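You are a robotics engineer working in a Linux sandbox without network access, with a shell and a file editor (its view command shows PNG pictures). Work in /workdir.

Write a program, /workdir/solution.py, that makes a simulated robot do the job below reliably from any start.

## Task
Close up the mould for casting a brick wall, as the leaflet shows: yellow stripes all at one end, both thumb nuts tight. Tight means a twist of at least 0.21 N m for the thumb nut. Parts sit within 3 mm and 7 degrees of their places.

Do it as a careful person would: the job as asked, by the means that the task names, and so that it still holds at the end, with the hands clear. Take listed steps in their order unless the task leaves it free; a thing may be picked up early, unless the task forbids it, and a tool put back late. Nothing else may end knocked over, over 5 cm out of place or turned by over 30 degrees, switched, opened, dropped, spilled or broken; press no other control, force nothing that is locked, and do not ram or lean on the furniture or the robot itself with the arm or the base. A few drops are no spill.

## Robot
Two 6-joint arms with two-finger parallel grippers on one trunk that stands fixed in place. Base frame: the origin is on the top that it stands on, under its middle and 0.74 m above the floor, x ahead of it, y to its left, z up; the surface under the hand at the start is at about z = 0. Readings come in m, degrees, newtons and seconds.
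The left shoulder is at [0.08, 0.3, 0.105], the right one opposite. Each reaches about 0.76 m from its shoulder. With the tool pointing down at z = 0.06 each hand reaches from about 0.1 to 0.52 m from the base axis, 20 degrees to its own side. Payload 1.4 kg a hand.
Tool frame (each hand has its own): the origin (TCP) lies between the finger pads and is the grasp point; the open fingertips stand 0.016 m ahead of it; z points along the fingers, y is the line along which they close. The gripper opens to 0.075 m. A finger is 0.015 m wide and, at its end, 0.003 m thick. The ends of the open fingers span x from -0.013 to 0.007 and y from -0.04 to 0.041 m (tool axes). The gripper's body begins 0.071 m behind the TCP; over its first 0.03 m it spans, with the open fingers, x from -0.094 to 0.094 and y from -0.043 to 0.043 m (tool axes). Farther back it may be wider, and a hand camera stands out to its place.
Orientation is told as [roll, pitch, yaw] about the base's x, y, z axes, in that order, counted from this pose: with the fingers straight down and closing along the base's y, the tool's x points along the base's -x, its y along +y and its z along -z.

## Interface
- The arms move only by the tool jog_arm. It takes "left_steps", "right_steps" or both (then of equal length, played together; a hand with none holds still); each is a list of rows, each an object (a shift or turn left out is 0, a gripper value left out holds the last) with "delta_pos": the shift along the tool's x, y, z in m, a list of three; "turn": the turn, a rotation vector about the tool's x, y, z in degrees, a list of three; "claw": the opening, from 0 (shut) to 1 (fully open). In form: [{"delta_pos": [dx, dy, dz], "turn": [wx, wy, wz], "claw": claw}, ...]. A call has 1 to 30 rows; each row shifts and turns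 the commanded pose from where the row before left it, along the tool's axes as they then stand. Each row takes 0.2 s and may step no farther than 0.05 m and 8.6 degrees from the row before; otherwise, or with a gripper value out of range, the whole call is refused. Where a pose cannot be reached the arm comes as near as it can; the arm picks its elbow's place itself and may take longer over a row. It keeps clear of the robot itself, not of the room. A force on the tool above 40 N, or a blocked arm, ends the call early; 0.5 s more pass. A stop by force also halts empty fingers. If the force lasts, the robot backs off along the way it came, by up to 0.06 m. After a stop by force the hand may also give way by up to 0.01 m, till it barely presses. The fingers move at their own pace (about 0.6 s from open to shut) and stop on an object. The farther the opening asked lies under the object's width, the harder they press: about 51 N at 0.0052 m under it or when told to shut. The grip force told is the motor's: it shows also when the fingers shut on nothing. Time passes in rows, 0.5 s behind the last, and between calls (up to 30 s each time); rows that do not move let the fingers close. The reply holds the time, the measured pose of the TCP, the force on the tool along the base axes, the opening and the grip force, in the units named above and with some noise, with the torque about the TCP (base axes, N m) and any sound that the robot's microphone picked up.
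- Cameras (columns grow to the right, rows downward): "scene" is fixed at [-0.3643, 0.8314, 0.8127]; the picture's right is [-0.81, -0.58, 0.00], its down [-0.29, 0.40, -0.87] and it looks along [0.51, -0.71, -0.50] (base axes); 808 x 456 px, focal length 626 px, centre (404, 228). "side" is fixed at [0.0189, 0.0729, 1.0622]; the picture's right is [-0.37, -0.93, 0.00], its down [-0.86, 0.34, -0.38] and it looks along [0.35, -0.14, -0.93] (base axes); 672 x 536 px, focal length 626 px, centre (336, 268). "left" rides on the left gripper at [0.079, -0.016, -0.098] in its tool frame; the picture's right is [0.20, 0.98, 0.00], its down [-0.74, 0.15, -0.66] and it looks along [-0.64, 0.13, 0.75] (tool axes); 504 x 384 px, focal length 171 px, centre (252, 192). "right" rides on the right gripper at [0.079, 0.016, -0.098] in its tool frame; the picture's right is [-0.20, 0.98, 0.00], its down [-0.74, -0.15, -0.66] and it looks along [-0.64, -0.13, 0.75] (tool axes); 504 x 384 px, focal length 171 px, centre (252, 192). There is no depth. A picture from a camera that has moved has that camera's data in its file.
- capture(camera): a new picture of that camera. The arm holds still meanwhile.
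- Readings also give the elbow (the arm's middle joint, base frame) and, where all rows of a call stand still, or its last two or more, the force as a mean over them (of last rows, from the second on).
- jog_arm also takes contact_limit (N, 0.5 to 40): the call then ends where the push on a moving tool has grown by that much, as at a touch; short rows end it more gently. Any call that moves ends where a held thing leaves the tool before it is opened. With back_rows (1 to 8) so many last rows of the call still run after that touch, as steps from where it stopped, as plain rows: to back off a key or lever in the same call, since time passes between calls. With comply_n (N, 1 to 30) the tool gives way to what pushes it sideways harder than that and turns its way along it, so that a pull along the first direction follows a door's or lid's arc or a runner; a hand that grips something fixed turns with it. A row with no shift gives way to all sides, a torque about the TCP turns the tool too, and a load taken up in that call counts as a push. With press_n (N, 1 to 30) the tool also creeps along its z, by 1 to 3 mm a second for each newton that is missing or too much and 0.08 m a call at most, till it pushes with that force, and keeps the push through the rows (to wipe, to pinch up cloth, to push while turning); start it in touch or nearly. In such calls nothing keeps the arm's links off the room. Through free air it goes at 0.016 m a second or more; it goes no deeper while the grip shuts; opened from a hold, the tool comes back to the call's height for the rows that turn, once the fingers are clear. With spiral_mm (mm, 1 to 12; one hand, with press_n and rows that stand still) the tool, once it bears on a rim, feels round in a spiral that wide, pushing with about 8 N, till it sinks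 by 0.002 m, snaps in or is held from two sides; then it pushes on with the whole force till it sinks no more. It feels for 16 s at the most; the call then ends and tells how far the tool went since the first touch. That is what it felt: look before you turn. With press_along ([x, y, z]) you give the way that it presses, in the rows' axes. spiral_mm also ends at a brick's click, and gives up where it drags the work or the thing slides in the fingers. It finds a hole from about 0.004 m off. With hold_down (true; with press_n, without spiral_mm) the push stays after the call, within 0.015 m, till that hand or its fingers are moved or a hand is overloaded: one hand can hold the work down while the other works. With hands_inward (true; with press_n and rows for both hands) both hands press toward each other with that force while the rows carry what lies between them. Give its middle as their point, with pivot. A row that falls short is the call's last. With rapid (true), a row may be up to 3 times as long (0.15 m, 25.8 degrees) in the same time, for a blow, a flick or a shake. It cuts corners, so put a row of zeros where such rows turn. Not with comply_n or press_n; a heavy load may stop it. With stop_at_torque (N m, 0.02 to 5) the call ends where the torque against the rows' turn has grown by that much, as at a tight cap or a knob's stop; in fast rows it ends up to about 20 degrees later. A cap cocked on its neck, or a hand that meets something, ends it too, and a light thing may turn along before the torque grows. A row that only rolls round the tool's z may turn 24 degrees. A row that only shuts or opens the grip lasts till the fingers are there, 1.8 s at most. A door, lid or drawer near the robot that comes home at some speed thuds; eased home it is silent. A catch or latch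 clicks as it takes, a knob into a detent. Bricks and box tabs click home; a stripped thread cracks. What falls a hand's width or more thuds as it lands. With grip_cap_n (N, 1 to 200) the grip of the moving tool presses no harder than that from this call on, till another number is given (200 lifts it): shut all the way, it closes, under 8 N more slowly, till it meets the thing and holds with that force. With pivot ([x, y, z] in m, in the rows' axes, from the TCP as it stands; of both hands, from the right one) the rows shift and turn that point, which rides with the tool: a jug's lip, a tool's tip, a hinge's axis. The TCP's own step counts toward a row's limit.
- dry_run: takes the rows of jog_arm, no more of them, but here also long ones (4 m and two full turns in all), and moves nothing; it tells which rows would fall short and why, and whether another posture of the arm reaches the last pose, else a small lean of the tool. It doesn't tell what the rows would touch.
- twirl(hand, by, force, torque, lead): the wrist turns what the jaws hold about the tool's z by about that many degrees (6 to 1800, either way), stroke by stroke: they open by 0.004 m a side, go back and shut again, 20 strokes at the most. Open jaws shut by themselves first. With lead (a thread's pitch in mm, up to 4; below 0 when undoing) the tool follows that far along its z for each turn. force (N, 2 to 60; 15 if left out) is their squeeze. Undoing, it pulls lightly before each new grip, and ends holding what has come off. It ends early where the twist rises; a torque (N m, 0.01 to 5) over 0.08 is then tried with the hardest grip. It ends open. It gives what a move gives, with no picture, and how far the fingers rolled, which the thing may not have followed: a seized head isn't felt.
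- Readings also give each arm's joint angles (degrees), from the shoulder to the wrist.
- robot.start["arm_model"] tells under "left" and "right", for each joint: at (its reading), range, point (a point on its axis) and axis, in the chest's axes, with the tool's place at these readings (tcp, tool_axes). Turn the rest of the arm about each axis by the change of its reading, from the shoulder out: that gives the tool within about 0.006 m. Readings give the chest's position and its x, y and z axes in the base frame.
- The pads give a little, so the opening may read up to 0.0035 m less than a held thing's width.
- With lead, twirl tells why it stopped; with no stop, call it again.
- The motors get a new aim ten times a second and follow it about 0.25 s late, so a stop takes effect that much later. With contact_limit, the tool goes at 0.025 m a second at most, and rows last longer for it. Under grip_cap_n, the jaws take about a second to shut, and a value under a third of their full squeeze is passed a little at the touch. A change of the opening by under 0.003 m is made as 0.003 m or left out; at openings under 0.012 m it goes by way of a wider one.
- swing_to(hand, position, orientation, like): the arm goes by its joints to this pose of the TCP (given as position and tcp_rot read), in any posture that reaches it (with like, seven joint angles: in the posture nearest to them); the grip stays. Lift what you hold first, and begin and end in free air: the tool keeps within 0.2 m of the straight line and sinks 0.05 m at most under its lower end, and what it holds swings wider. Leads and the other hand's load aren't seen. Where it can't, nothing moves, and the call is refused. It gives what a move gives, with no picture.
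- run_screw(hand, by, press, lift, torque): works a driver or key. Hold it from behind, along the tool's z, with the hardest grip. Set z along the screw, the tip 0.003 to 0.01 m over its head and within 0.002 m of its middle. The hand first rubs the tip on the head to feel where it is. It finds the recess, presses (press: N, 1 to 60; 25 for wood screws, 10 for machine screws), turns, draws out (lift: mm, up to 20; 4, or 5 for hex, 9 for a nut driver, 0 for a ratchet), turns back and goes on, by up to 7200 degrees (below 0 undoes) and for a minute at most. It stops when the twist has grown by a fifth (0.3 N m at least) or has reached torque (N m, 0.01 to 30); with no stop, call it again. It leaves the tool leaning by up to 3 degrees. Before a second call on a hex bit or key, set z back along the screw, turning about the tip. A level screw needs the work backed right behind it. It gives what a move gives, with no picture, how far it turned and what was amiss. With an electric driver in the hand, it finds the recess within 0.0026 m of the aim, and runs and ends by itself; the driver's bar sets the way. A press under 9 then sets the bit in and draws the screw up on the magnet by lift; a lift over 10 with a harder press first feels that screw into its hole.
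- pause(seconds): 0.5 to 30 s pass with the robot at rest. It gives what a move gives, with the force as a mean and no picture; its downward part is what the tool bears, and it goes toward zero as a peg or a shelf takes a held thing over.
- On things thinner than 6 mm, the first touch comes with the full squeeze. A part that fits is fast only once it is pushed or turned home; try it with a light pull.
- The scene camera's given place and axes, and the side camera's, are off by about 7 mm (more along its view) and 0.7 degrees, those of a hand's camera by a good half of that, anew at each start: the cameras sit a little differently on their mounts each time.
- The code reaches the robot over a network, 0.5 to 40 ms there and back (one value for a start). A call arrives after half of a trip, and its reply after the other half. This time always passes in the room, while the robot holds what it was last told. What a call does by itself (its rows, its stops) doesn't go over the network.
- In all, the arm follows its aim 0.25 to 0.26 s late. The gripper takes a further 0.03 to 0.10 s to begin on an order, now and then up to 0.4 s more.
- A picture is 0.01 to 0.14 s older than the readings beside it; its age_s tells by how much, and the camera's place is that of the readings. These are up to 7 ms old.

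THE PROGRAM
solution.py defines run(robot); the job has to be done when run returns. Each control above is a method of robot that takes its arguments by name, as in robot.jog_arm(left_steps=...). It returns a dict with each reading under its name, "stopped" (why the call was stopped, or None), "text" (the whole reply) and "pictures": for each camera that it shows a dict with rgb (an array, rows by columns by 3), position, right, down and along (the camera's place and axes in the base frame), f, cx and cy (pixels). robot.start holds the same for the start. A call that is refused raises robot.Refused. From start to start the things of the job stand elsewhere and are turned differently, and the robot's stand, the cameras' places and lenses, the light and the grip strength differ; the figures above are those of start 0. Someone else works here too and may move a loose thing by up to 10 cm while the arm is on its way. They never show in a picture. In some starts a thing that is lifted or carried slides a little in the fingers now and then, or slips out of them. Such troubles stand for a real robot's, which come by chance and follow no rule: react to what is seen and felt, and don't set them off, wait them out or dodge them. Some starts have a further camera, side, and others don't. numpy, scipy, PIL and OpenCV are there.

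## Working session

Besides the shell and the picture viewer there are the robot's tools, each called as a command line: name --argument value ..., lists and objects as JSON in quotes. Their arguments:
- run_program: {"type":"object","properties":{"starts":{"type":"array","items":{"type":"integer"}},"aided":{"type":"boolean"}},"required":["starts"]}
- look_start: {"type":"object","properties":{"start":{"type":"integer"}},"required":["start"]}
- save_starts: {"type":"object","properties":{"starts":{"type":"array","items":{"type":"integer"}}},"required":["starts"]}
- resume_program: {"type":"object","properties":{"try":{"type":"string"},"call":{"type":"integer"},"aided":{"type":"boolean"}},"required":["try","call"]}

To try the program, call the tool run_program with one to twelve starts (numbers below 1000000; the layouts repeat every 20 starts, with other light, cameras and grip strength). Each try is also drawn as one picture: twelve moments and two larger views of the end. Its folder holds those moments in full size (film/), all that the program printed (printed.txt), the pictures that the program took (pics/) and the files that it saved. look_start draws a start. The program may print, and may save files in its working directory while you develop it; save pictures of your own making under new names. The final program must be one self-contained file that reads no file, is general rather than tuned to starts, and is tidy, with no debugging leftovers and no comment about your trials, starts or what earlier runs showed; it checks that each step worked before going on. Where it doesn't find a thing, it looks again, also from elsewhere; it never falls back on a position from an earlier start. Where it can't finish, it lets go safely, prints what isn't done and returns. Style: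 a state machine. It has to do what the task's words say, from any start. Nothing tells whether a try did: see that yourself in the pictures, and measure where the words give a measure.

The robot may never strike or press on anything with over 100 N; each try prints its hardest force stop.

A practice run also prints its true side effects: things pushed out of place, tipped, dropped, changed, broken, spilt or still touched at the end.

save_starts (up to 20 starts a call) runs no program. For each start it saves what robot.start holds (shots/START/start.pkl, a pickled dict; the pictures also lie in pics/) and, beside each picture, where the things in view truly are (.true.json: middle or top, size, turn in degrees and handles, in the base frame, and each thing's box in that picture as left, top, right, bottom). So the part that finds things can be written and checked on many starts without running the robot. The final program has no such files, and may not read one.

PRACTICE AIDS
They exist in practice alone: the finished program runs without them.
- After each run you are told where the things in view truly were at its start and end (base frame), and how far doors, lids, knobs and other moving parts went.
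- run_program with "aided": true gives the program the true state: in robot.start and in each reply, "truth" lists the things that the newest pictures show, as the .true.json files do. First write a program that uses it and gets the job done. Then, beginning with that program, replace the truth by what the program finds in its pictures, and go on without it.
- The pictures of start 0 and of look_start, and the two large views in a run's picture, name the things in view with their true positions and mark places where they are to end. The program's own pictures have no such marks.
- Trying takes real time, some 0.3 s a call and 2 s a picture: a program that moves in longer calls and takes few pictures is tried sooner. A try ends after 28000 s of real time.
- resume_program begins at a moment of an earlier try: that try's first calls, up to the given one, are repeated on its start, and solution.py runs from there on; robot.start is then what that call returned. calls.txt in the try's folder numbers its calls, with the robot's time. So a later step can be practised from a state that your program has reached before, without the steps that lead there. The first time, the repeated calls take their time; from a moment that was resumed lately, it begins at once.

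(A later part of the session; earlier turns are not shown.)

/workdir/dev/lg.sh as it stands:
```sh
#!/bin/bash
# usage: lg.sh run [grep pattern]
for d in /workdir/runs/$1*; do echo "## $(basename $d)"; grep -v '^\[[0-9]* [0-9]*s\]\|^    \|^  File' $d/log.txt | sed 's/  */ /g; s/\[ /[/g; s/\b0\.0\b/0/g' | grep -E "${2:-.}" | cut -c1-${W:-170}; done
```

```bash
cd /workdir; W=110 bash dev/lg.sh 033 'Trouble|reach|gone|END|relay|Error|INJECT|slid|lost|Not done|stop.*force|closed up' | head -150
```

```text
## 033_start161
Trouble: the window core did not go in.
The mould is closed up and both thumb nuts are tight.
END 1028 calls 1020.0 s; real 1673 MB 434 cpu 107
## 033_start164
INJECT lower mould half 0.13 [23.2 -90.6 108.2]
Trouble: injected.
INJECT vent core 0.03 [-40.2 -124.6 72.5]
Trouble: injected.
== vent core right 15.4 lean 60 relay
 [stop] 251 jog_arm stopped in row 5 (right hand): the force on the tool changed by as much as was asked; the 
== vent core right 8.5 lean 45 relay
INJECT upper mould half 0.01 [159.0 -16.3 66.8]
Trouble: injected.
INJECT clamp plate 0.02 [196.8 -308.1 70.3]
Trouble: injected.
Trouble: the collar may not sit in its place.
Trouble: the collar may not sit in its place.
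INJECT collar 0.73 [98.1 -479.6 94.9]
Trouble: injected.
The mould is closed up and both thumb nuts are tight.
END 1116 calls 1510.0 s; real 2072 MB 387 cpu 180
## 033_start168
INJECT window core 0.67 [77.8 -262.5 100.4]
Trouble: injected.
== window core right 15.9 lean 60 relay
== window core left 12.6 lean 52 relay
 [stop] 278 jog_arm stopped in row 5 (left hand): the force on the tool changed by as much as was asked; the c
Trouble: the window core is not where it was.
INJECT upper mould half 0.24 [110.8 -195.0 144.9]
Trouble: injected.
INJECT clamp plate 0.18 [197.8 -311.1 122.2]
Trouble: injected.
INJECT thumb nut 0.02 [-15.5 -534.5 61.8]
Trouble: injected.
INJECT thumb nut 0.01 [225.5 -526.5 58.4]
Trouble: injected.
INJECT air riser 0.91 [-56.8 -302.1 108.8]
Trouble: injected.
The mould is closed up and both thumb nuts are tight.
END 1296 calls 1486.5 s; real 2025 MB 430 cpu 219
## 033_start173
The mould is closed up and both thumb nuts are tight.
END 807 calls 964.0 s; real 1526 MB 406 cpu 105
## 033_start176
INJECT window core 0.87 [85.8 -218.1 88.2]
Trouble: injected.
== window core left 10.7 lean 52 relay
INJECT clamp plate 0.05 [197.1 -311.0 74.9]
Trouble: injected.
INJECT thumb nut 0.02 [240.4 -597.0 60.8]
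Trouble: injected.
The mould is closed up and both thumb nuts are tight.
END 883 calls 1232.5 s; real 1766 MB 418 cpu 179
## 033_start177
The mould is closed up and both thumb nuts are tight.
END 913 calls 1002.6 s; real 1573 MB 417 cpu 105
## 033_start178
 gone air riser 0.22 30 T[0.5 -0.6 0] 0
INJECT window core 0 [134.2 -274.3 67.7]
Trouble: injected.
 slid 0.44 0.74 [-1.7 1.3 -4.0]
INJECT collar 0.06 [-37.6 -501.6 73.9]
Trouble: injected.
INJECT thumb nut 0.88 [78.2 -439.0 102.0]
Trouble: injected.
== thumb nut right 41.1 lean 135 relay
The mould is closed up and both thumb nuts are tight.
END 802 calls 1362.7 s; real 1894 MB 433 cpu 172
## 033_start179
 [reach] 157 rm can: row 3 (row 3: the arm would meet the other arm; short by 0.017 m and 4.0 degrees) [78 75 
 [text] 157 left hand out of reach, approached as far as the arm can: row 3 (row 3: the arm would meet the oth
 [reach] 162 rm can: row 1 (row 1: the arm would meet the other arm; short by 0.008 m and 2.0 degrees) [72 65 
 [reach] 167 rm can: row 1 (row 1: the arm would meet the other arm; short by 0.01 m and 2.0 degrees) [74 71 6
 [reach] 172 rm can: row 1 (row 1: the arm would meet the other arm; short by 0.006 m and 2.0 degrees) [73 68 
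 [reach] 177 rm can: row 1 (row 1: the arm would meet the other arm; short by 0.009 m and 0 degrees) [74 72 70
 [reach] 182 rm can: row 1 (row 1: the arm would meet the other arm; short by 0.005 m and 2.0 degrees) [74 72 
 [reach] 187 rm can: row 1 (row 1: the arm would meet the other arm; short by 0.011 m and 1.0 degrees) [74 74 
 [reach] 192 rm can: row 1 (row 1: the arm would meet the other arm; short by 0.003 m and 2.0 degrees) [74 73 
 [reach] 197 rm can: row 1 (row 1: the arm would meet the other arm; short by 0.007 m and 2.0 degrees) [74 74 
 [reach] 202 rm can: row 1 (row 1: the arm would meet the other arm; short by 0.008 m and 2.0 degrees) [71 61 
 [reach] 207 rm can: row 1 (row 1: the arm would meet the other arm; short by 0.01 m and 1.0 degrees) [75 75 7
== upper mould half left 5.5 lean 38 relay
Trouble: the clamp plate has jammed.
The mould is closed up and both thumb nuts are tight.
END 1184 calls 996.0 s; real 1730 MB 406 cpu 114
```

```bash
cd /workdir; wc -l src/*.py; cat build.py
```

```text
   165 src/a_geometry.py
   303 src/b_shapes.py
   229 src/c_views.py
   232 src/d_arm.py
   124 src/e_planning.py
   328 src/f_finding.py
   100 src/g_grasps.py
   233 src/h_workplace.py
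   180 src/i_moves.py
   584 src/j_job.py
  2478 total
import sys,glob,re
parts=[]
for f in sorted(glob.glob('/workdir/src/[a-z]_*.py')):
    s=re.sub(r'^from [a-z]_\w+ import \*\n','',open(f).read(),flags=re.M)
    if len(sys.argv)==1: s=re.sub(r'^.*# dbg\n','',s,flags=re.M)
    parts.append(s.strip('\n'))
for f in sys.argv[1:]:
    parts.append(f if '=' in f else open(f'/workdir/dev/{f}.py').read())
open('/workdir/solution.py','w').write('\n\n\n'.join(parts)+'\n')
```

```bash
cd /workdir; sed -n 1,110p runs/033_start179/log.txt | cut -c1-260
```

```text
[0 0s] calibrate
grain right 2.1164382 4
grain left 1.991794 4
   [reach] 157 rm can: row 3 (row 3: the arm would meet the other arm; short by 0.017 m and 4.0 degrees) [78 75 73 70 67 64 62 59 56 53 50 47 44 41 38 36 35] [65 66 68 70 72 73 75 77 79 80 82 84 86 88 90 91 92]
   [text] 157 left hand out of reach, approached as far as the arm can: row 3 (row 3: the arm would meet the other arm; short by 0.017 m and 4.0 degrees)
   [reach] 162 rm can: row 1 (row 1: the arm would meet the other arm; short by 0.008 m and 2.0 degrees) [72 65 57 48 41 39] [67 68 69 70 71 71]
   [reach] 167 rm can: row 1 (row 1: the arm would meet the other arm; short by 0.01 m and 2.0 degrees) [74 71 68 65 62 58 55 52 50 49] [ 69  73  79  84  90  95 101 106 110 112]
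   [reach] 172 rm can: row 1 (row 1: the arm would meet the other arm; short by 0.006 m and 2.0 degrees) [73 68 61 55 48 43 41] [67 69 71 74 76 78 79]
   [reach] 177 rm can: row 1 (row 1: the arm would meet the other arm; short by 0.009 m and 0.0 degrees) [74 72 70 67 65 63 61 58 56 54 52 50 48 47] [67 69 70 72 74 76 77 79 80 82 84 85 86 87]
   [reach] 182 rm can: row 1 (row 1: the arm would meet the other arm; short by 0.005 m and 2.0 degrees) [74 72 70 68 66 64 62 60 58 56 54 52 50 48 46 44 44] [ 68  70  73  76  79  82  85  88  91  93  96  99 102 105 108 111 112]
   [reach] 187 rm can: row 1 (row 1: the arm would meet the other arm; short by 0.011 m and 1.0 degrees) [74 74 73 72 71 71 70 69 68 68] [67 69 70 72 74 75 77 78 80 80]
   [reach] 192 rm can: row 1 (row 1: the arm would meet the other arm; short by 0.003 m and 2.0 degrees) [74 73 71 70 68 66 65 63 62 60 59 57 55 54 54] [67 67 67 67 66 66 66 66 66 66 66 66 66 66 66]
   [reach] 197 rm can: row 1 (row 1: the arm would meet the other arm; short by 0.007 m and 2.0 degrees) [74 74 74 73 73 72 72 72 71 71 70 70 70 69 69 68 68 68 68] [ 67  69  71  73  75  77  79  81  83  85  87  89  91  93  95  96  98 100 100]
   [reach] 202 rm can: row 1 (row 1: the arm would meet the other arm; short by 0.008 m and 2.0 degrees) [71 61 48 35 23 14 11] [67 69 70 72 73 74 75]
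[206 130s] identify
   [reach] 207 rm can: row 1 (row 1: the arm would meet the other arm; short by 0.01 m and 1.0 degrees) [75 75 75 75 75 75 75 75 75 75 75 75 75 75 75 75 76 76 76 76 76 76 76] [67 68 68 69 70 71 72 73 74 74 75 76 77 78 79 81 82 83 84 85 87 88 88]
  confirm 212 window core [ 251.4 -151.1   12.5] 0.80 0.75 -> 0.80 0.75 False 0 T[-0.4 -0.9  0.5] 0
missing []
[223 178s] choose
[223 178s] plan
== lower mould half right 0.2 lean 0 
[223 178s] approach
  230 approach 0.97 1.22 [ 0.1 -0.2 -0.0] T[ 0.1 -0.6 -0.0] 0
[230 188s] grip
  at grasp [ 1.5  0.8  1.5 -0.0 -0.0 -0.0] [-0.5 -0.2  1.4]
[232 193s] lift
  236 grip 0.94 w54.7 [-0.2  0.6 -0.0] [-2.2  0.1 18.6]
[237 195s] carry
[238 200s] align
  242 sight 0.90 0.92 [-0.3 -0.1] [-0.3 -0.4  0.6 -0.1 -0.1 -0.0] [-2.7  1.3 33.2 -0.0  0.4 -0.1] T[ 0.0 -0.3 -0.2] 0
  247 sight 0.91 0.92 [ 0.2 -0.0] [-0.6  0.1  0.4 -0.1 -0.2  0.0] [-1.2  0.9  4.3  0.5  0.1 -0.2] T[ 0.4 -0.8  0.7] 0
  252 sight 0.91 0.92 [0.0 0.0] [-0.4 -0.3  0.3 -0.1  0.0  0.1] [-0.6  0.7  5.9  0.2  0.1 -0.3] T[ 0.3 -0.5  0.1] 0
[252 204s] engage
  first [-0.1 -1.1  1.0 -0.2 -0.2  0.0] [ 0.0 -0.7  1.3]
[253 205s] sink
  down [ 0.3 -0.7 -0.6 -0.2 -0.2  0.1] [ 0.8 -0.1  2.0]
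  258 sight 0.89 0.92 [ 0.1 -0.0] [-0.8 -0.3  0.4 -0.1 -0.3  0.1] [ 0.1 -0.5 -0.2 -0.2  0.1  0.1] T[ 0.1 -0.2  0.2] 0
[258 206s] release
  265 released 0.97 [ 0.2  0.1 -0.0 -0.0 -0.0 -0.3] T[ 0.7 -0.3  0.0] 0
[265 210s] choose
[265 210s] plan
== window core right 0.1 lean 8 
[265 210s] approach
  271 approach 0.76 0.67 [-0.0 -0.1 -0.0] T[-0.0 -0.7  0.5] 0
[271 218s] grip
  at grasp [-0.3  0.6 -1.3 -0.1 -0.0 -0.0] [0.9 0.9 0.9]
[273 222s] lift
  277 grip 0.63 w15.1 [ 0.4 -0.0 -0.0] [-0.2 -0.0 28.9]
[278 224s] carry
[279 226s] align
  283 sight 0.95 0.74 [-0.0 -0.1] [-0.3  0.1 -0.1  0.0 -0.0 -0.0] [-0.1 -1.6 29.7  0.4 -0.6  0.0] T[-0.5 -0.9 -0.2] 1
  288 sight 0.95 0.81 [-0.0 -0.0] [-0.3  0.0 -0.0  0.0 -0.2 -0.0] [ 1.0  1.7 11.2 -0.5  0.2 -0.1] T[-0.8 -0.9  0.3] 0
  293 sight 0.95 0.77 [0.0 0.0] [ 0.1 -0.0  0.1  0.0 -0.1 -0.0] [-0.9  0.1  8.9 -0.2  0.4 -0.1] T[-0.6 -0.2 -0.4] 1
[293 229s] engage
  first [-1.2 -0.6  5.9  0.0  0.2 -0.1] [ 1.7 -0.3  9.8]
   [stop] 295 jog_arm stopped in row 3 (right hand): it sank and bears again, or is held from two sides; the commanded pose is now the measured one
  spiral [-1.1  0.1 -0.0  0.2 -0.1 -0.1] [0.0 0.2 4.6]
[295 235s] sink
  299 sight 0.94 0.83 [-0.0 -0.1] [-0.1  0.0 -0.0  0.0  0.0 -0.0] [ 0.4 -0.4 -0.1  0.3 -0.1  0.1] T[-0.1 -1.3  0.6] 0
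[299 235s] release
  306 released 0.79 [-0.2  0.0 -0.0  0.0  0.0  0.0] T[ 0.3 -0.8  0.5] 0
[306 239s] choose
[306 239s] plan
== vent core right 0.0 lean 0 
[306 239s] approach
  312 approach 0.86 1.04 [ 0.3 -0.5 -0.0] T[-0.7 -0.4  0.5] 0
[312 244s] grip
  at grasp [ 0.3  0.4 -1.3 -0.0  0.1  0.2] [0.4 0.6 0.4]
[314 248s] lift
  318 grip 0.78 w11.5 [-0.2 -0.6 -0.0] [-2.2 -0.2 29.3]
[319 250s] carry
[320 252s] align
  324 sight 0.94 0.61 [0.0 0.1] [ 0.1  0.1  0.1 -0.0 -0.1 -0.0] [-2.2 -0.8 27.7 -0.1  0.2 -0.0] T[-1.3 -0.6  0.9] 0
  329 sight 0.93 0.57 [ 0.0 -0.0] [ 0.3  0.0  0.1  0.0  0.1 -0.0] [-0.3  0.7 10.2 -0.1  0.2 -0.0] T[-0.8 -0.4  0.3] 0
  334 sight 0.93 0.63 [-0.0  0.0] [ 0.7  0.4  0.3 -0.1  0.2 -0.0] [ 0.1  1.2 10.2  0.1  0.1 -0.0] T[-0.3 -0.8  0.4] 0
[334 255s] engage
  first [ 0.2 -0.7  2.5  0.3 -0.3 -0.0] [0.3 0.4 1.3]
[335 257s] sink
  down [ 0.2 -0.5 -0.7  0.1 -0.3 -0.0] [ 2.8  0.5 10.2]
  340 sight 0.92 0.34 [-0.1 -0.0] [ 0.3  0.1  0.2 -0.0  0.0 -0.0] [ 0.3 -1.3 -0.3 -0.2 -0.2  0.0] T[-0.6 -0.0 -0.2] 0
[340 258s] release
  347 released 0.77 [ 0.3 -0.3  0.0  0.0  0.0  0.0] T[ 0.2 -0.1  0.5] 0
[347 262s] choose
[347 262s] plan
== window core right 0.7 lean 8 
[347 262s] approach
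  353 approach 0.74 0.76 [ 0.0 -0.1 -0.0] T[-0.4 -0.8  0.5] 0
[353 267s] grip
  at grasp [ 0.2 -0.2  0.9  0.0  0.3  0.1] [-1.7  0.1  0.4]
[356 272s] lift
  360 grip 0.87 w15.1 [ 1.0  1.6 -0.0] [-0.0  0.2 26.8]
[361 274s] carry
[362 277s] align
  366 sight 0.95 0.77 [0.1 0.0] [ 0.0  0.4  0.1 -0.0 -0.1  0.0] [ 0.5  1.2 28.6  0.2  0.2 -0.2] T[ 0.1 -1.4 -0.1] 0
  371 sight 0.94 0.75 [-0.0 -0.0] [-0.3  0.4  0.0 -0.0 -0.2  0.0] [-0.7  2.5 10.4  0.0  0.1 -0.1] T[ 0.5 -1.1  0.1] 0
  376 sight 0.94 0.72 [ 0.0 -0.0] [-0.4  0.3 -0.0 -0.0 -0.2 -0.0] [ 0.2  1.5  9.3  0.2 -0.2 -0.1] T[ 0.4 -1.0  0.2] 0
[376 280s] engage
  first [-0.0 -1.0  6.1  0.1 -0.3 -0.1] [-0.8  1.5  8.8]
   [stop] 378 jog_arm stopped in row 3 (right hand): it sank and bears again, or is held from two sides; the commanded pose is now the measured one
  spiral [ 1.2  0.2 -0.1 -0.1 -0.4 -0.1] [-0.6  0.6  5.2]
[378 290s] sink
  382 sight 0.92 0.71 [ 0.1 -0.1] [ 0.1  0.4  0.2 -0.0  0.0  0.0] [ 0.6  0.1 -0.1 -0.2 -0.1 -0.2] T[ 0.1 -1.3  0.6] 0
[382 290s] release
  389 released 0.81 [ 0.4 -0.0  0.0  0.0  0.0 -0.0] T[-0.0 -0.2  0.5] 0
[389 294s] choose
[389 294s] plan
== door core right 1.1 lean 0 
[389 294s] approach
  395 approach 0.80 0.95 [-0.1 -0.1 -0.0] T[-0.0 -0.4  0.5] 0
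[395 298s] grip
```

```bash
cd /workdir; cat src/j_job.py
```

```text
from i_moves import *


# ---------------------------------------------------------------------------
# The job as a state machine: each state does one thing and returns the next.
# ---------------------------------------------------------------------------

# How far a thing may have shifted and turned unseen.
JUST_GRIPPED = np.r_[2 * MM, 0.5 * MM, 0.01 * MM, 1e-4, 1e-4, 0.5 * DEG]
IN_HAND = np.r_[0.4 * MM, 0.3 * MM, 0.3 * MM, 0.2 * DEG, 0.3 * DEG, 0.2 * DEG]
SLID = np.r_[0.5 * MM, 0.3 * MM, 1.5 * MM, 0.2 * DEG, 0.5 * DEG, 0.2 * DEG]
SWUNG = np.r_[2 * MM, 0.4 * MM, 2 * MM, 0.3 * DEG, 2.5 * DEG, 0.3 * DEG]
NUDGED = np.r_[MM, MM, 1e-5, 1e-4, 1e-4, 0.35 * DEG]
ON_STUD = np.r_[0.3 * MM, 0.3 * MM, 0.5 * MM, 1e-4, 1e-4, 1e-4]

SOFT_GRIP, FULL_GRIP = 18, 200
TIGHT, SNUG = 0.21, 0.3
MOST_TRIES = 22


def level_frame(tool):
    """An upright frame at the tool, with its y axis along the closing line of the fingers."""
    return flat(*tool[:2, 3], np.arctan2(-tool[0, 1], tool[1, 1]), tool[2, 3])


class Job:
    def __init__(self, robot):
        self.robot, self.place = robot, Workplace(robot)
        self.seats = leaflet_seats()
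        self.seat, self.arm = self.seats[0], self.place.right
        self.move = self.stroke = self.turning = self.last_seen = None

    @property
    def stack(self):
        return self.place.of_kind(BASE) + [seat.part for seat in self.seats if seat.part]

    @property
    def loose(self):
        return [thing for thing in self.place.besides(*self.stack) if thing.kind in KINDS]

    @property
    def next_seats(self):
        """The empty seats of the leaflet's first unfinished step."""
        empty = [seat for seat in self.seats if not seat.part]
        return [seat for seat in empty if seat.step == empty[0].step]

    def seat_pose(self, seat, height=0.0):
        return self.place.of_kind(seat.on)[0].pose @ seat.place @ shift(z=height)

    def offset(self, thing, seat=None):
        """Where a thing is in its seat's frame."""
        end = self.seat_pose(seat or self.seat)
        return step_of(inverse(end) @ nearest_alike(thing.kind, thing.pose, end))

    def fill(self, seat, part):
        """Count the part as placed if it sits in the seat."""
        offset = self.offset(part, seat)
        if norm(offset[:2]) < 2.5 * MM and -2.5 * MM < offset[2] < seat.thread + 2 * MM and norm(offset[3:]) < 5 * DEG:
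            seat.part, part.askew = part, False
            part.pose = self.seat_pose(seat, offset[2] * (part.kind is NUT)) @ flat(*offset[:2], offset[5])

    def lose(self, thing):
        self.place.things, self.last_seen = self.place.besides(thing), thing.middle
        for seat in (seat for seat in self.seats if seat.part is thing):
            seat.part = None
        if thing.kind is NUT:
            self.turning = None

    def go(self, tool):
        joints = self.arm.joints_at(tool)
        if self.arm.room(joints) < 0 or not any(self.place.travel(self.arm, joints) for _ in range(2)):
            raise Trouble(f"the {self.arm.side} arm found no free way")

    def back_away(self):
        """Draw the hand back out of what is round it, as far as the arm reaches; with a load, straight up if it can."""
        arm = self.arm
        goals = backed_off(arm.pose, np.array([[1], [0.7], [0.4]]) * BACK_OFF)
        if arm.held:
            raised = shift(z=np.array([[0.5], [1]]) * BACK_OFF) @ arm.pose
            if np.isfinite(stance_costs(arm, raised, arm.width, self.place.obstacles(arm))[0]):
                goals = raised[-1]
        goals = goals[arm.room(arm.joints_at(goals)) > 0]
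        if len(goals):
            arm.slide(goals[0], 0.008)

    def see_stack(self, view, others):
        """Follow small shifts of what has been built so far."""
        firm = [thing for thing in self.stack if thing.kind is not NUT]
        nuts, before = [thing for thing in self.stack if thing.kind is NUT], firm[0].pose
        found, expected = fit([view], firm, others + nuts, before, NUDGED)
        for nut in nuts:
            nut.pose = firm[0].pose @ inverse(before) @ nut.pose
        if expected > 60 and found < 0.5:
            self.place.mould_lost = True
            note(view, "lost", firm, f"{found:.2f}", expected, truth(self, firm[0]))  # dbg
            raise Trouble("the mould is not where it was")
        self.seen = found  # dbg

    def check_round(self, views):
        """Take a closer look at each part that could have moved and that the pictures do not show in its place."""
        place = self.place
        plugged = [seat.part for seat in self.seats if seat.part and seat.plugged]
        for thing in place.review(views, self.loose + plugged):
            self.lose(thing)
            if place.confirm(thing):
                place.things.append(thing)

    def note_seated(self):
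        for seat in self.next_seats:
            for part in self.loose:
                if part.kind is seat.kind and not seat.part and self.place.of_kind(BASE):
                    self.fill(seat, part)

    # Deciding what to do.

    def choose(self):
        """Go on with the first thing on the leaflet that is not done."""
        place = self.place
        self.note_seated()
        if self.turning is None and all(seat.part for seat in self.seats if seat.kind is NUT):
            one, other = (seat for seat in self.seats if seat.kind is NUT)
            self.turning = [(one, self.run_down), (other, self.run_down),
                            (other, self.snug), (one, self.snug), (other, self.tighten)]
        self.seat = self.turning[0][0] if self.turning else [*self.next_seats, self.seat][0]
        self.seat.tries += 1
        if self.seat.tries > MOST_TRIES:
            return self.park
        if not place.things:
            return self.calibrate
        wanted = {seat.kind for seat in self.next_seats}
        if BASE in place.missing() or place.missing() and self.last_seen is not None:
            return self.search
        if self.turning:
            return self.reach_nut
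        if not wanted:
            return self.inspect
        return self.plan if wanted & {part.kind for part in self.loose} else self.search

    def plan(self):
        """Decide on the next part, and on how to bring it. One that has fallen on the mould comes first."""
        place = self.place
        parts = sorted(self.loose, key=lambda part: norm(part.middle - place.right.shoulder))
        pairs = [(seat, part) for seat in self.next_seats for part in parts if part.kind is seat.kind]
        fallen = [(seat, part) for seat, part in pairs if floor_under(self.stack, part.middle) > 0]
        pairs = sorted(fallen, key=lambda pair: norm(self.offset(*pair[::-1])[:2])) or pairs
        for seat, part in pairs:
            end = self.seat_pose(seat)
            self.move = Planner(place, part, 0.5 * max(seat.tries - 4, 0)).plan(end, hover_height(seat, end))
            print("==", seat.kind.name, self.move.arm.side, round(self.move.cost, 1), "lean", round(180 - tilt_of(self.move.grasp.pose) / DEG), "" if self.move.spot is None else "relay")  # dbg
            if np.isfinite(self.move.cost):
                self.seat, self.arm = seat, self.move.arm
                return self.approach
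        self.lose(part)
        raise Trouble(f"no hand can bring the {part.kind.name}")

    # Finding out where things are.

    def calibrate(self):
        place = self.place
        if place.right.mat_colour is None:
            place.find_mat()
        for arm, count in ((place.right, 16), (place.left, 11)):
            if not arm.calibrated:
                self.arm = arm
                place.calibrate(arm, count)
            if not place.right.calibrated:
                raise Trouble("the grid on the mat could not be made out")
        self.arm = place.right
        return self.identify

    def identify(self):
        place = self.place
        views, place.views = [view for view in place.views if view.arm.calibrated], []
        place.things += find_leaflet(views)
        for kind in SEARCH_ORDER:
            place.identify(kind, views)
        place.things += [Thing(RESTS, shift(z=-PLATE.rest) @ plate.pose) for plate in place.of_kind(PLATE)]
        print("missing", [kind.name for kind in place.missing()])  # dbg
        return self.search if place.missing() else self.choose

    def search(self):
        """Look for what is missing: in its seat, round where it was last seen, then all over the table."""
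        place, spot, ruled_out = self.place, self.last_seen, []
        rounds = [(arm, 10, WORK_SPAN) for arm in place.arms_for(place.right.shoulder)]
        if spot is not None:
            arm = place.arms_for(spot)[0]
            rounds[:0] = [(arm, count, span_round(spot, reach)) for count, reach in ((5, 0.12), (7, 0.24))]
            for seat in (seat for seat in self.next_seats if seat.kind in place.missing() and place.of_kind(BASE)):
                guess = Thing(seat.kind, self.seat_pose(seat, seat.thread))
                if norm((guess.middle - spot)[:2]) < 0.02 and place.confirm(guess):
                    place.things.append(guess)
        for arm, count, span in rounds:
            if place.missing():
                views = place.survey(arm, count, span)
                self.check_round(views)
                for kind in sorted(place.missing(), key=lambda kind: kind is not self.seat.kind):
                    place.recover(kind, views, span, ruled_out)
                print("  searched", span.ravel() * 1000, [kind.name for kind in place.missing()])  # dbg
        self.last_seen = None
        if {BASE, self.seat.kind} & set(place.missing()):
            raise Trouble(f"the {place.missing()[0].name} was not found")
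        return self.choose

    def find_mould(self):
        """Find the mould again by its uppermost large part, and move all that sits on it along."""
        place, stack = self.place, self.stack
        top = [thing for thing in stack if thing.kind.large][-1]
        others, span = place.besides(*stack), span_round(top.middle, 0.2)
        views = place.survey(self.arm, 8, span)
        trials = []
        for pose in [top.pose] + [lead.pose for lead, _ in find(views, top.kind, others, 3, span, top.pose[2, 3])]:
            group = [Thing(thing.kind, pose @ inverse(top.pose) @ thing.pose) for thing in stack]
            trials.append((fit(nearest_views(views, pose[:3, 3], others, 5), group, others, pose, ON_TABLE)[0], group))
        found, group = max(trials, key=lambda trial: trial[0])
        print("  mould", [round(trial[0], 2) for trial in trials], truth(self, group[0]))  # dbg
        if found < 0.55:
            raise Trouble("the mould was not found")
        for thing, moved in zip(stack, group):
            thing.pose = moved.pose
        place.mould_lost = False
        return self.lay_aside if self.arm.held else self.choose

    # Taking a part.

    def approach(self):
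        """Bring the open hand over the part, and see that it and its neighbours are still there."""
        place, move, arm, part = self.place, self.move, self.arm, self.move.part
        place.rest(place.other(arm))
        arm.set_fingers(move.grasp.opening(move.gap))
        self.go(backed_off(move.taking))
        view, before, first_try = place.look(arm), part.pose, self.seat.tries < 3
        found, _ = slide_to_edges([view], part, place.besides(part))
        note(view, "approach", [part], f"{found:.2f} {merit(evidence([view], part, place.besides(part)))[0]:.2f}", (part.pose - before)[:3, 3] * 1000, truth(self, part))  # dbg
        near = [thing for thing in self.loose if norm(thing.middle - part.middle) < 0.12 + thing.kind.radius]
        gone = place.review([view], [thing for thing in near if thing is not part and first_try])
        if found < (0.7 if part.kind.large else 0.45) * (1 if first_try else 0.75):
            gone.append(part)
        for thing in gone:
            self.lose(thing)
        if gone:
            raise Trouble(f"the {gone[-1].kind.name} is not where it was")
        move.taking = part.pose @ inverse(before) @ move.taking
        return self.grip

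    def grip(self):
        move, arm, part = self.move, self.arm, self.move.part
        miss = np.inf
        for _ in range(3):
            touched = arm.slide(move.taking, 0.006, contact_limit=12)
            before, miss = miss, norm((arm.pose - move.taking)[:3, 3])
            if miss < 2.5 * MM or touched and before - miss < 3 * MM:
                break
        print("  at grasp", step_of(inverse(move.taking) @ arm.pose) * MD, arm.force)  # dbg
        if miss < 4.5 * MM:
            arm.set_fingers(0, grip_cap_n=SOFT_GRIP if part.kind.soft else FULL_GRIP)
        if miss >= 4.5 * MM or not -4.5 * MM < arm.width - move.grasp.width < 2 * MM:
            self.lose(part)
            arm.set_fingers(move.grasp.opening(move.gap))
            raise Trouble(f"the fingers missed the {part.kind.name}")
        return self.lift

    def lift(self):
        """See how the part sits between the pads, which have centred it and turned it square; then raise it."""
        place, grasp, arm, part = self.place, self.move.grasp, self.arm, self.move.part
        view = place.look(arm)
        before = part.middle  # dbg
        planned = nearest_alike(part.kind, part.pose, arm.pose @ inverse(grasp.pose)) @ grasp.pose
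        slip = motion(step_of(inverse(arm.pose) @ planned) * [1, 0, 1, 0, 1, 0])
        squash = np.diag([1, min((arm.width + 0.3 * MM) / grasp.width, 1) if part.kind.soft else 1, 1, 1])
        load = Thing(part.kind, arm.pose @ slip @ inverse(grasp.pose) @ squash)
        place.things.remove(part)
        found, _ = fit([view], [load], place.things, level_frame(arm.pose), SWUNG if part.askew else JUST_GRIPPED)
        gripped = inverse(arm.pose) @ load.pose @ inverse(squash)
        arm.held = Hold(part.kind, gripped, gripped, squash, arm.width)
        note(view, "grip", [load], f"{found:.2f} w{arm.width * 1000:.1f}", (load.middle - before) * 1000, arm.held.pose[:3, 3] * 1000)  # dbg
        self.back_away()
        return self.carry if self.move.spot is None else self.put_down

    # Bringing it to its seat.

    def aim_for(self, height):
        """The tool's pose that holds the load upright at a height over its seat."""
        held = self.arm.held
        return nearest_alike(held.kind, self.seat_pose(self.seat, height), self.move.leaving @ held.pose) @ inverse(held.pose)

    @property
    def is_home(self):
        return self.offset(self.arm.load)[2] < self.seat.thread + 2 * MM

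    def see_load(self, view):
        """See how the load sits in the hand; it may have slid down between the pads, and a long one may have swung."""
        arm, held, others = self.arm, self.arm.held, self.place.things
        start, frame, large = arm.pose @ held.gripped, level_frame(arm.pose), held.kind.large
        load = Thing(held.kind, start @ held.squash)
        found, expected = fit([view], [load], others, arm.pose, IN_HAND)
        needed = max(0.7, found + 0.18)
        for drop, pitch in itertools.product((3, 5.5, 8), (-8, -4, 0, 4, 8) if large else (0,)):
            if needed < 0.97:
                change = frame @ shift(z=-drop * MM) @ turn(1, pitch * DEG) @ inverse(frame)
                trial = Thing(held.kind, change @ start @ held.squash)
                share, shown = fit([view], [trial], others, frame, SWUNG if large else SLID, (4,) * large + FIT_SCALES)
                share *= np.sqrt(min(shown / (expected + 1e-6), 1))
                if share > needed:
                    print("  slid", round(found, 2), round(share, 2), (trial.middle - load.middle) * 1000)  # dbg
                    load, needed = trial, share
                    found = share  # dbg
                    held.gripped = inverse(arm.pose) @ load.pose @ inverse(held.squash)
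        held.pose = inverse(arm.pose) @ load.pose @ inverse(held.squash)
        self.found = found  # dbg

    def sight(self):
        """Look at the load over its seat."""
        view = self.place.look(self.arm)
        arm, before = self.arm, self.stack[0].pose  # dbg
        self.see_load(view)
        self.see_stack(view, [self.arm.load])
        seen, found = self.seen, self.found  # dbg
        change = step_of(arm.held.pose @ inverse(arm.held.gripped))  # dbg
        note(view, "sight", [arm.load, *self.stack], f"{seen:.2f} {found:.2f}", (self.stack[0].pose - before)[:2, 3] * 1000, change * MD, self.offset(arm.load) * MD, truth(self, arm.load))  # dbg

    def carry(self):
        self.go(self.aim_for(hover_height(self.seat, self.seat_pose(self.seat))))
        return self.align

    def align(self):
        arm, seat = self.arm, self.seat
        self.sight()
        for _ in range(2):
            arm.slide(self.aim_for(seat.depth + 3 * MM), 0.004)
            self.sight()
            offset = self.offset(arm.load)
            if norm(offset[:2]) + abs(offset[5]) * seat.kind.size[0] / 2 < 0.7 * MM:
                break
        return self.engage

    def feel_round(self, width):
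        """Press the load down lightly in a spiral; true if it was felt to sink."""
        arm = self.arm
        ending = arm.play([arm.aim] * 3, press_n=5, spiral_mm=width, press_along=(-arm.pose[2, :3]).tolist())
        print("  spiral", self.offset(arm.load) * MD, arm.force)  # dbg
        return "sank" in (ending or "")

    def engage(self):
        """Lower the load into the mouth of its guide, feeling for it if it bears on the rim."""
        arm, mouth = self.arm, self.seat.depth - 1.5 * MM
        arm.slide(self.aim_for(self.seat.depth - 4 * MM), 0.002, pressing=True)
        print("  first", self.offset(arm.load) * MD, arm.force)  # dbg
        before = self.offset(arm.load)[2]
        if before > mouth:
            sank = self.feel_round(4)
            if self.offset(arm.load)[2] > max(mouth, before - 3 * MM, 9 * MM * sank):
                self.sight()  # dbg
                raise Trouble(f"the {self.seat.kind.name} did not go in")
        return self.sink

    def sink(self):
        """Lower the load down its guide, feeling round once if it catches on the way."""
        arm, seat, felt = self.arm, self.seat, False
        for _ in range(10):
            before = self.offset(arm.load)[2]
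            if before < seat.thread + 0.5 * MM:
                break
            arm.slide(self.aim_for(max(before - 6 * MM, seat.thread - 1.5 * MM)), 0.002, pressing=True)
            print("  down", self.offset(arm.load) * MD, arm.force)  # dbg
            if before - self.offset(arm.load)[2] < 1.5 * MM:
                if felt or self.is_home:
                    break
                felt = True
                self.feel_round(2)
        self.sight()  # dbg
        if self.offset(arm.load)[2] > seat.thread + 5 * MM:
            raise Trouble(f"the {seat.kind.name} has jammed")
        return self.release

    def let_go(self, pose):
        arm, part = self.arm, self.move.part
        arm.slide(arm.pose)
        arm.held, part.pose, part.askew = None, pose, False
        self.place.things.append(part)
        arm.set_fingers(self.move.grasp.opening(LEAVING_GAP))
        self.back_away()

    def release(self):
        """Let go and see that the part sits in its place."""
        arm, part, seat = self.arm, self.move.part, self.seat
        went_home = self.is_home
        self.let_go(nearest_alike(seat.kind, self.seat_pose(seat, seat.thread), arm.load.pose))
        self.lose(part)
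        view = self.place.look(arm)
        self.see_stack(view, [part])
        part.pose = nearest_alike(seat.kind, self.seat_pose(seat, seat.thread), part.pose)
        found, _ = fit([view], [part], self.stack, part.pose, NUDGED)
        note(view, "released", [part, *self.stack], f"{found:.2f}", self.offset(part) * MD, truth(self, part))  # dbg
        if went_home and found > 0.4:
            self.fill(seat, part)
        if not seat.part:
            raise Trouble(f"the {seat.kind.name} may not sit in its place")
        self.place.things.append(part)
        self.last_seen = None
        return self.choose

    def lay_aside(self):
        Planner(self.place, self.move.part).lay_aside(self.move)
        return self.put_down

    def put_down(self):
        """Set the load down on the table, to take it afresh."""
        arm, move = self.arm, self.move
        rest = nearest_alike(move.part.kind, move.spot, move.leaving @ arm.held.pose)
        self.go(backed_off(rest @ inverse(arm.held.pose)))
        self.see_load(self.place.look(arm))
        arm.slide(shift(z=8 * MM) @ rest @ inverse(arm.held.pose), 0.004)
        arm.slide(shift(z=-1.5 * MM) @ rest @ inverse(arm.held.pose), 0.003, contact_limit=10)
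        self.let_go(shift(*(arm.load.pose - rest)[:2, 3]) @ rest)
        if tilt_of(rest) > 2 * DEG:
            self.lose(move.part)
        return self.choose

    def lower(self):
        """Lower the load onto whatever lies under it, and let go."""
        arm = self.arm
        arm.slide(shift(z=-arm.load.foot[2]) @ arm.pose, 0.005, contact_limit=10)
        self.let_go(arm.load.pose)
        self.lose(self.move.part)
        return self.choose

    # Turning the thumb nuts.

    def see_nut(self):
        """How far the nut is above its seat."""
        seat, nut = self.seat, self.seat.part
        view = self.place.look(self.arm)
        self.see_stack(view, [])
        seen = self.seen  # dbg
        trials = []
        for height in (self.offset(nut)[2], *spaced(0, THREAD, 2 * MM)):
            trial = Thing(NUT, self.seat_pose(seat, height))
            trials.append((fit([view], [trial], self.place.besides(nut), trial.pose, ON_STUD)[0], trial.pose))
            if trials[0][0] > 0.7:
                break
        found, nut.pose = max(trials, key=lambda trial: trial[0])
        note(view, "nut", [nut, *self.stack], f"{seen:.2f} {found:.2f}", self.offset(nut)[:3] * 1000, truth(self, nut))  # dbg
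        if found < 0.45:
            self.lose(nut)
            raise Trouble("the thumb nut is not on its stud")
        return self.offset(nut)[2]

    def hand_at_nut(self, angle):
        return self.seat.part.pose @ turn(2, -angle) @ self.stroke.start

    def reach_nut(self):
        place, nut = self.place, self.seat.part
        nut.pose = self.seat_pose(self.seat, self.offset(nut)[2])
        self.stroke = longest_stroke(place, nut)
        if not self.stroke:
            raise Trouble("no hand can turn the thumb nut")
        self.arm = arm = self.stroke.arm
        print("==", self.turning[0][1].__name__, arm.side, round(self.stroke.sweep / DEG), "lean", round(180 - tilt_of(self.stroke.start) / DEG))  # dbg
        place.rest(place.other(arm))
        arm.set_fingers(NUT_OPENING)
        self.go(backed_off(self.hand_at_nut(0)))
        self.see_nut()
        arm.slide(self.hand_at_nut(0), 0.008)
        return self.turning[0][1]

    def grip_nut(self):
        arm = self.arm
        arm.slide(self.hand_at_nut(0), 0.005)
        arm.set_fingers(0, grip_cap_n=FULL_GRIP)
        if not 0.025 < arm.width < 0.032:
            raise Trouble("the fingers missed the thumb nut")

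    def end_stroke(self, angle):
        """Open the fingers after a stroke of up to this angle, and return how far it went."""
        arm, nut = self.arm, self.seat.part
        turned = wrap(yaw_of(self.hand_at_nut(angle / 2)) - yaw_of(arm.pose)) + angle / 2
        print("  turn", round(angle / DEG), round(turned / DEG), (arm.pose - self.hand_at_nut(turned))[:3, 3] * 1000, arm.force)  # dbg
        arm.slide(arm.pose)
        arm.set_fingers(NUT_OPENING)
        nut.pose = shift(z=-PITCH * turned / (2 * np.pi)) @ nut.pose
        return turned

    def turn_nut(self, angle, pace):
        """One stroke and the way back. True if the nut's resistance ended it."""
        arm = self.arm
        self.grip_nut()
        angles = angle * eased(int(angle / pace) + 2)
        poses = shift(z=-PITCH * angles / (2 * np.pi)) @ self.hand_at_nut(angles)
        stopped = arm.play(arm.told_pose(poses), rapid=bool(pace > 8 * DEG), stop_at_torque=SNUG)
        turned = self.end_stroke(angle)
        arm.play(arm.told_pose(self.hand_at_nut(turned * (1 - eased(int(abs(turned) / (20 * DEG)) + 2)))), rapid=True)
        return bool(stopped)

    def run_down(self):
        """Screw the nut down to just over its collar, so that it does not tip the plate."""
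        for _ in range(int(3 * THREAD / PITCH * np.pi / self.stroke.sweep) + 3):
            height = self.see_nut()
            angle = min((height - 0.3 * MM) / PITCH * 2 * np.pi, self.stroke.sweep)
            if angle < 60 * DEG or self.turn_nut(angle, 14 * DEG) and height < 2 * MM:
                return self.leave_nut
        raise Trouble("the thumb nut does not go down")

    def snug(self):
        for _ in range(int(4 * np.pi / self.stroke.sweep) + 2):
            height = self.see_nut()
            if self.turn_nut(self.stroke.sweep, 5 * DEG) and height < 2.5 * MM:
                return self.tighten
        raise Trouble("the thumb nut does not come to bear")

    def tighten(self):
        """Wind the nut on in small steps, measuring the twist at rest, till it is well over what counts as tight."""
        arm, twist = self.arm, 0
        self.turning[0] = self.seat, self.snug
        self.see_nut()
        self.grip_nut()
        log = []  # dbg
        for angle in np.arange(2.5 * DEG, min(self.stroke.sweep, 75 * DEG), 2.5 * DEG):
            stopped = arm.play([arm.told_pose(self.hand_at_nut(angle))] * 2, pressing=True)
            twist = max(twist, arm.torque[2])
            log.append("%.2f" % arm.torque[2])  # dbg
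            if stopped or twist > 2.3 * TIGHT or norm((arm.pose - self.hand_at_nut(angle))[:2, 3]) > 5 * MM:
                break
        print("  prove", *log)  # dbg
        self.end_stroke(angle)
        if twist < 1.7 * TIGHT:
            raise Trouble("the thumb nut is not tight yet")
        return self.leave_nut

    def leave_nut(self):
        self.back_away()
        self.turning.pop(0)
        return self.choose

    # Ending, and going on after a trouble.

    def inspect(self):
        """Look the finished mould over; a part that has come out is fetched again."""
        self.check_round(self.place.close_views(self.place.of_kind(PLATE)[0], 3, 0.07))
        self.note_seated()
        return self.choose if self.next_seats else self.park

    def park(self):
        for arm in self.place.arms:
            self.place.rest(arm)
        return self.report

    def report(self):
        undone = [f"step {seat.step}, {seat.kind.name} not placed" for seat in self.seats if not seat.part]
        if self.turning != []:
            undone.append("thumb nuts not tight")
        print("Not done: " + "; ".join(undone) + "." if undone else "The mould is closed up and both thumb nuts are tight.")

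    def recover(self):
        """Get the hand clear. A load is tried once more, then laid down to be taken afresh."""
        arm, move = self.arm, self.move
        if not arm.held and arm.claw == 0:
            arm.set_fingers(arm.width + 0.014)
        self.back_away()
        if self.place.mould_lost and self.seat.tries < MOST_TRIES:
            return self.find_mould
        if not arm.held:
            return self.choose
        move.failures += 1
        if move.failures == 1 and move.spot is None:
            return self.carry
        return self.lay_aside if move.failures < 5 else self.lower

    def work(self, state):
        while state:
            checkpoint(self, state)  # dbg
            try:
                state = state()
            except (Trouble, self.robot.Refused) as trouble:
                print(f"Trouble: {trouble}.")
                if isinstance(trouble, Dropped):
                    self.lose(self.arm.load)
                    self.arm.held = None
                self.seat.tries += 1
                state = self.recover if self.seat.tries < MOST_TRIES + 8 else self.report


def run(robot):
    job = Job(robot)
    job.work(job.calibrate)
```

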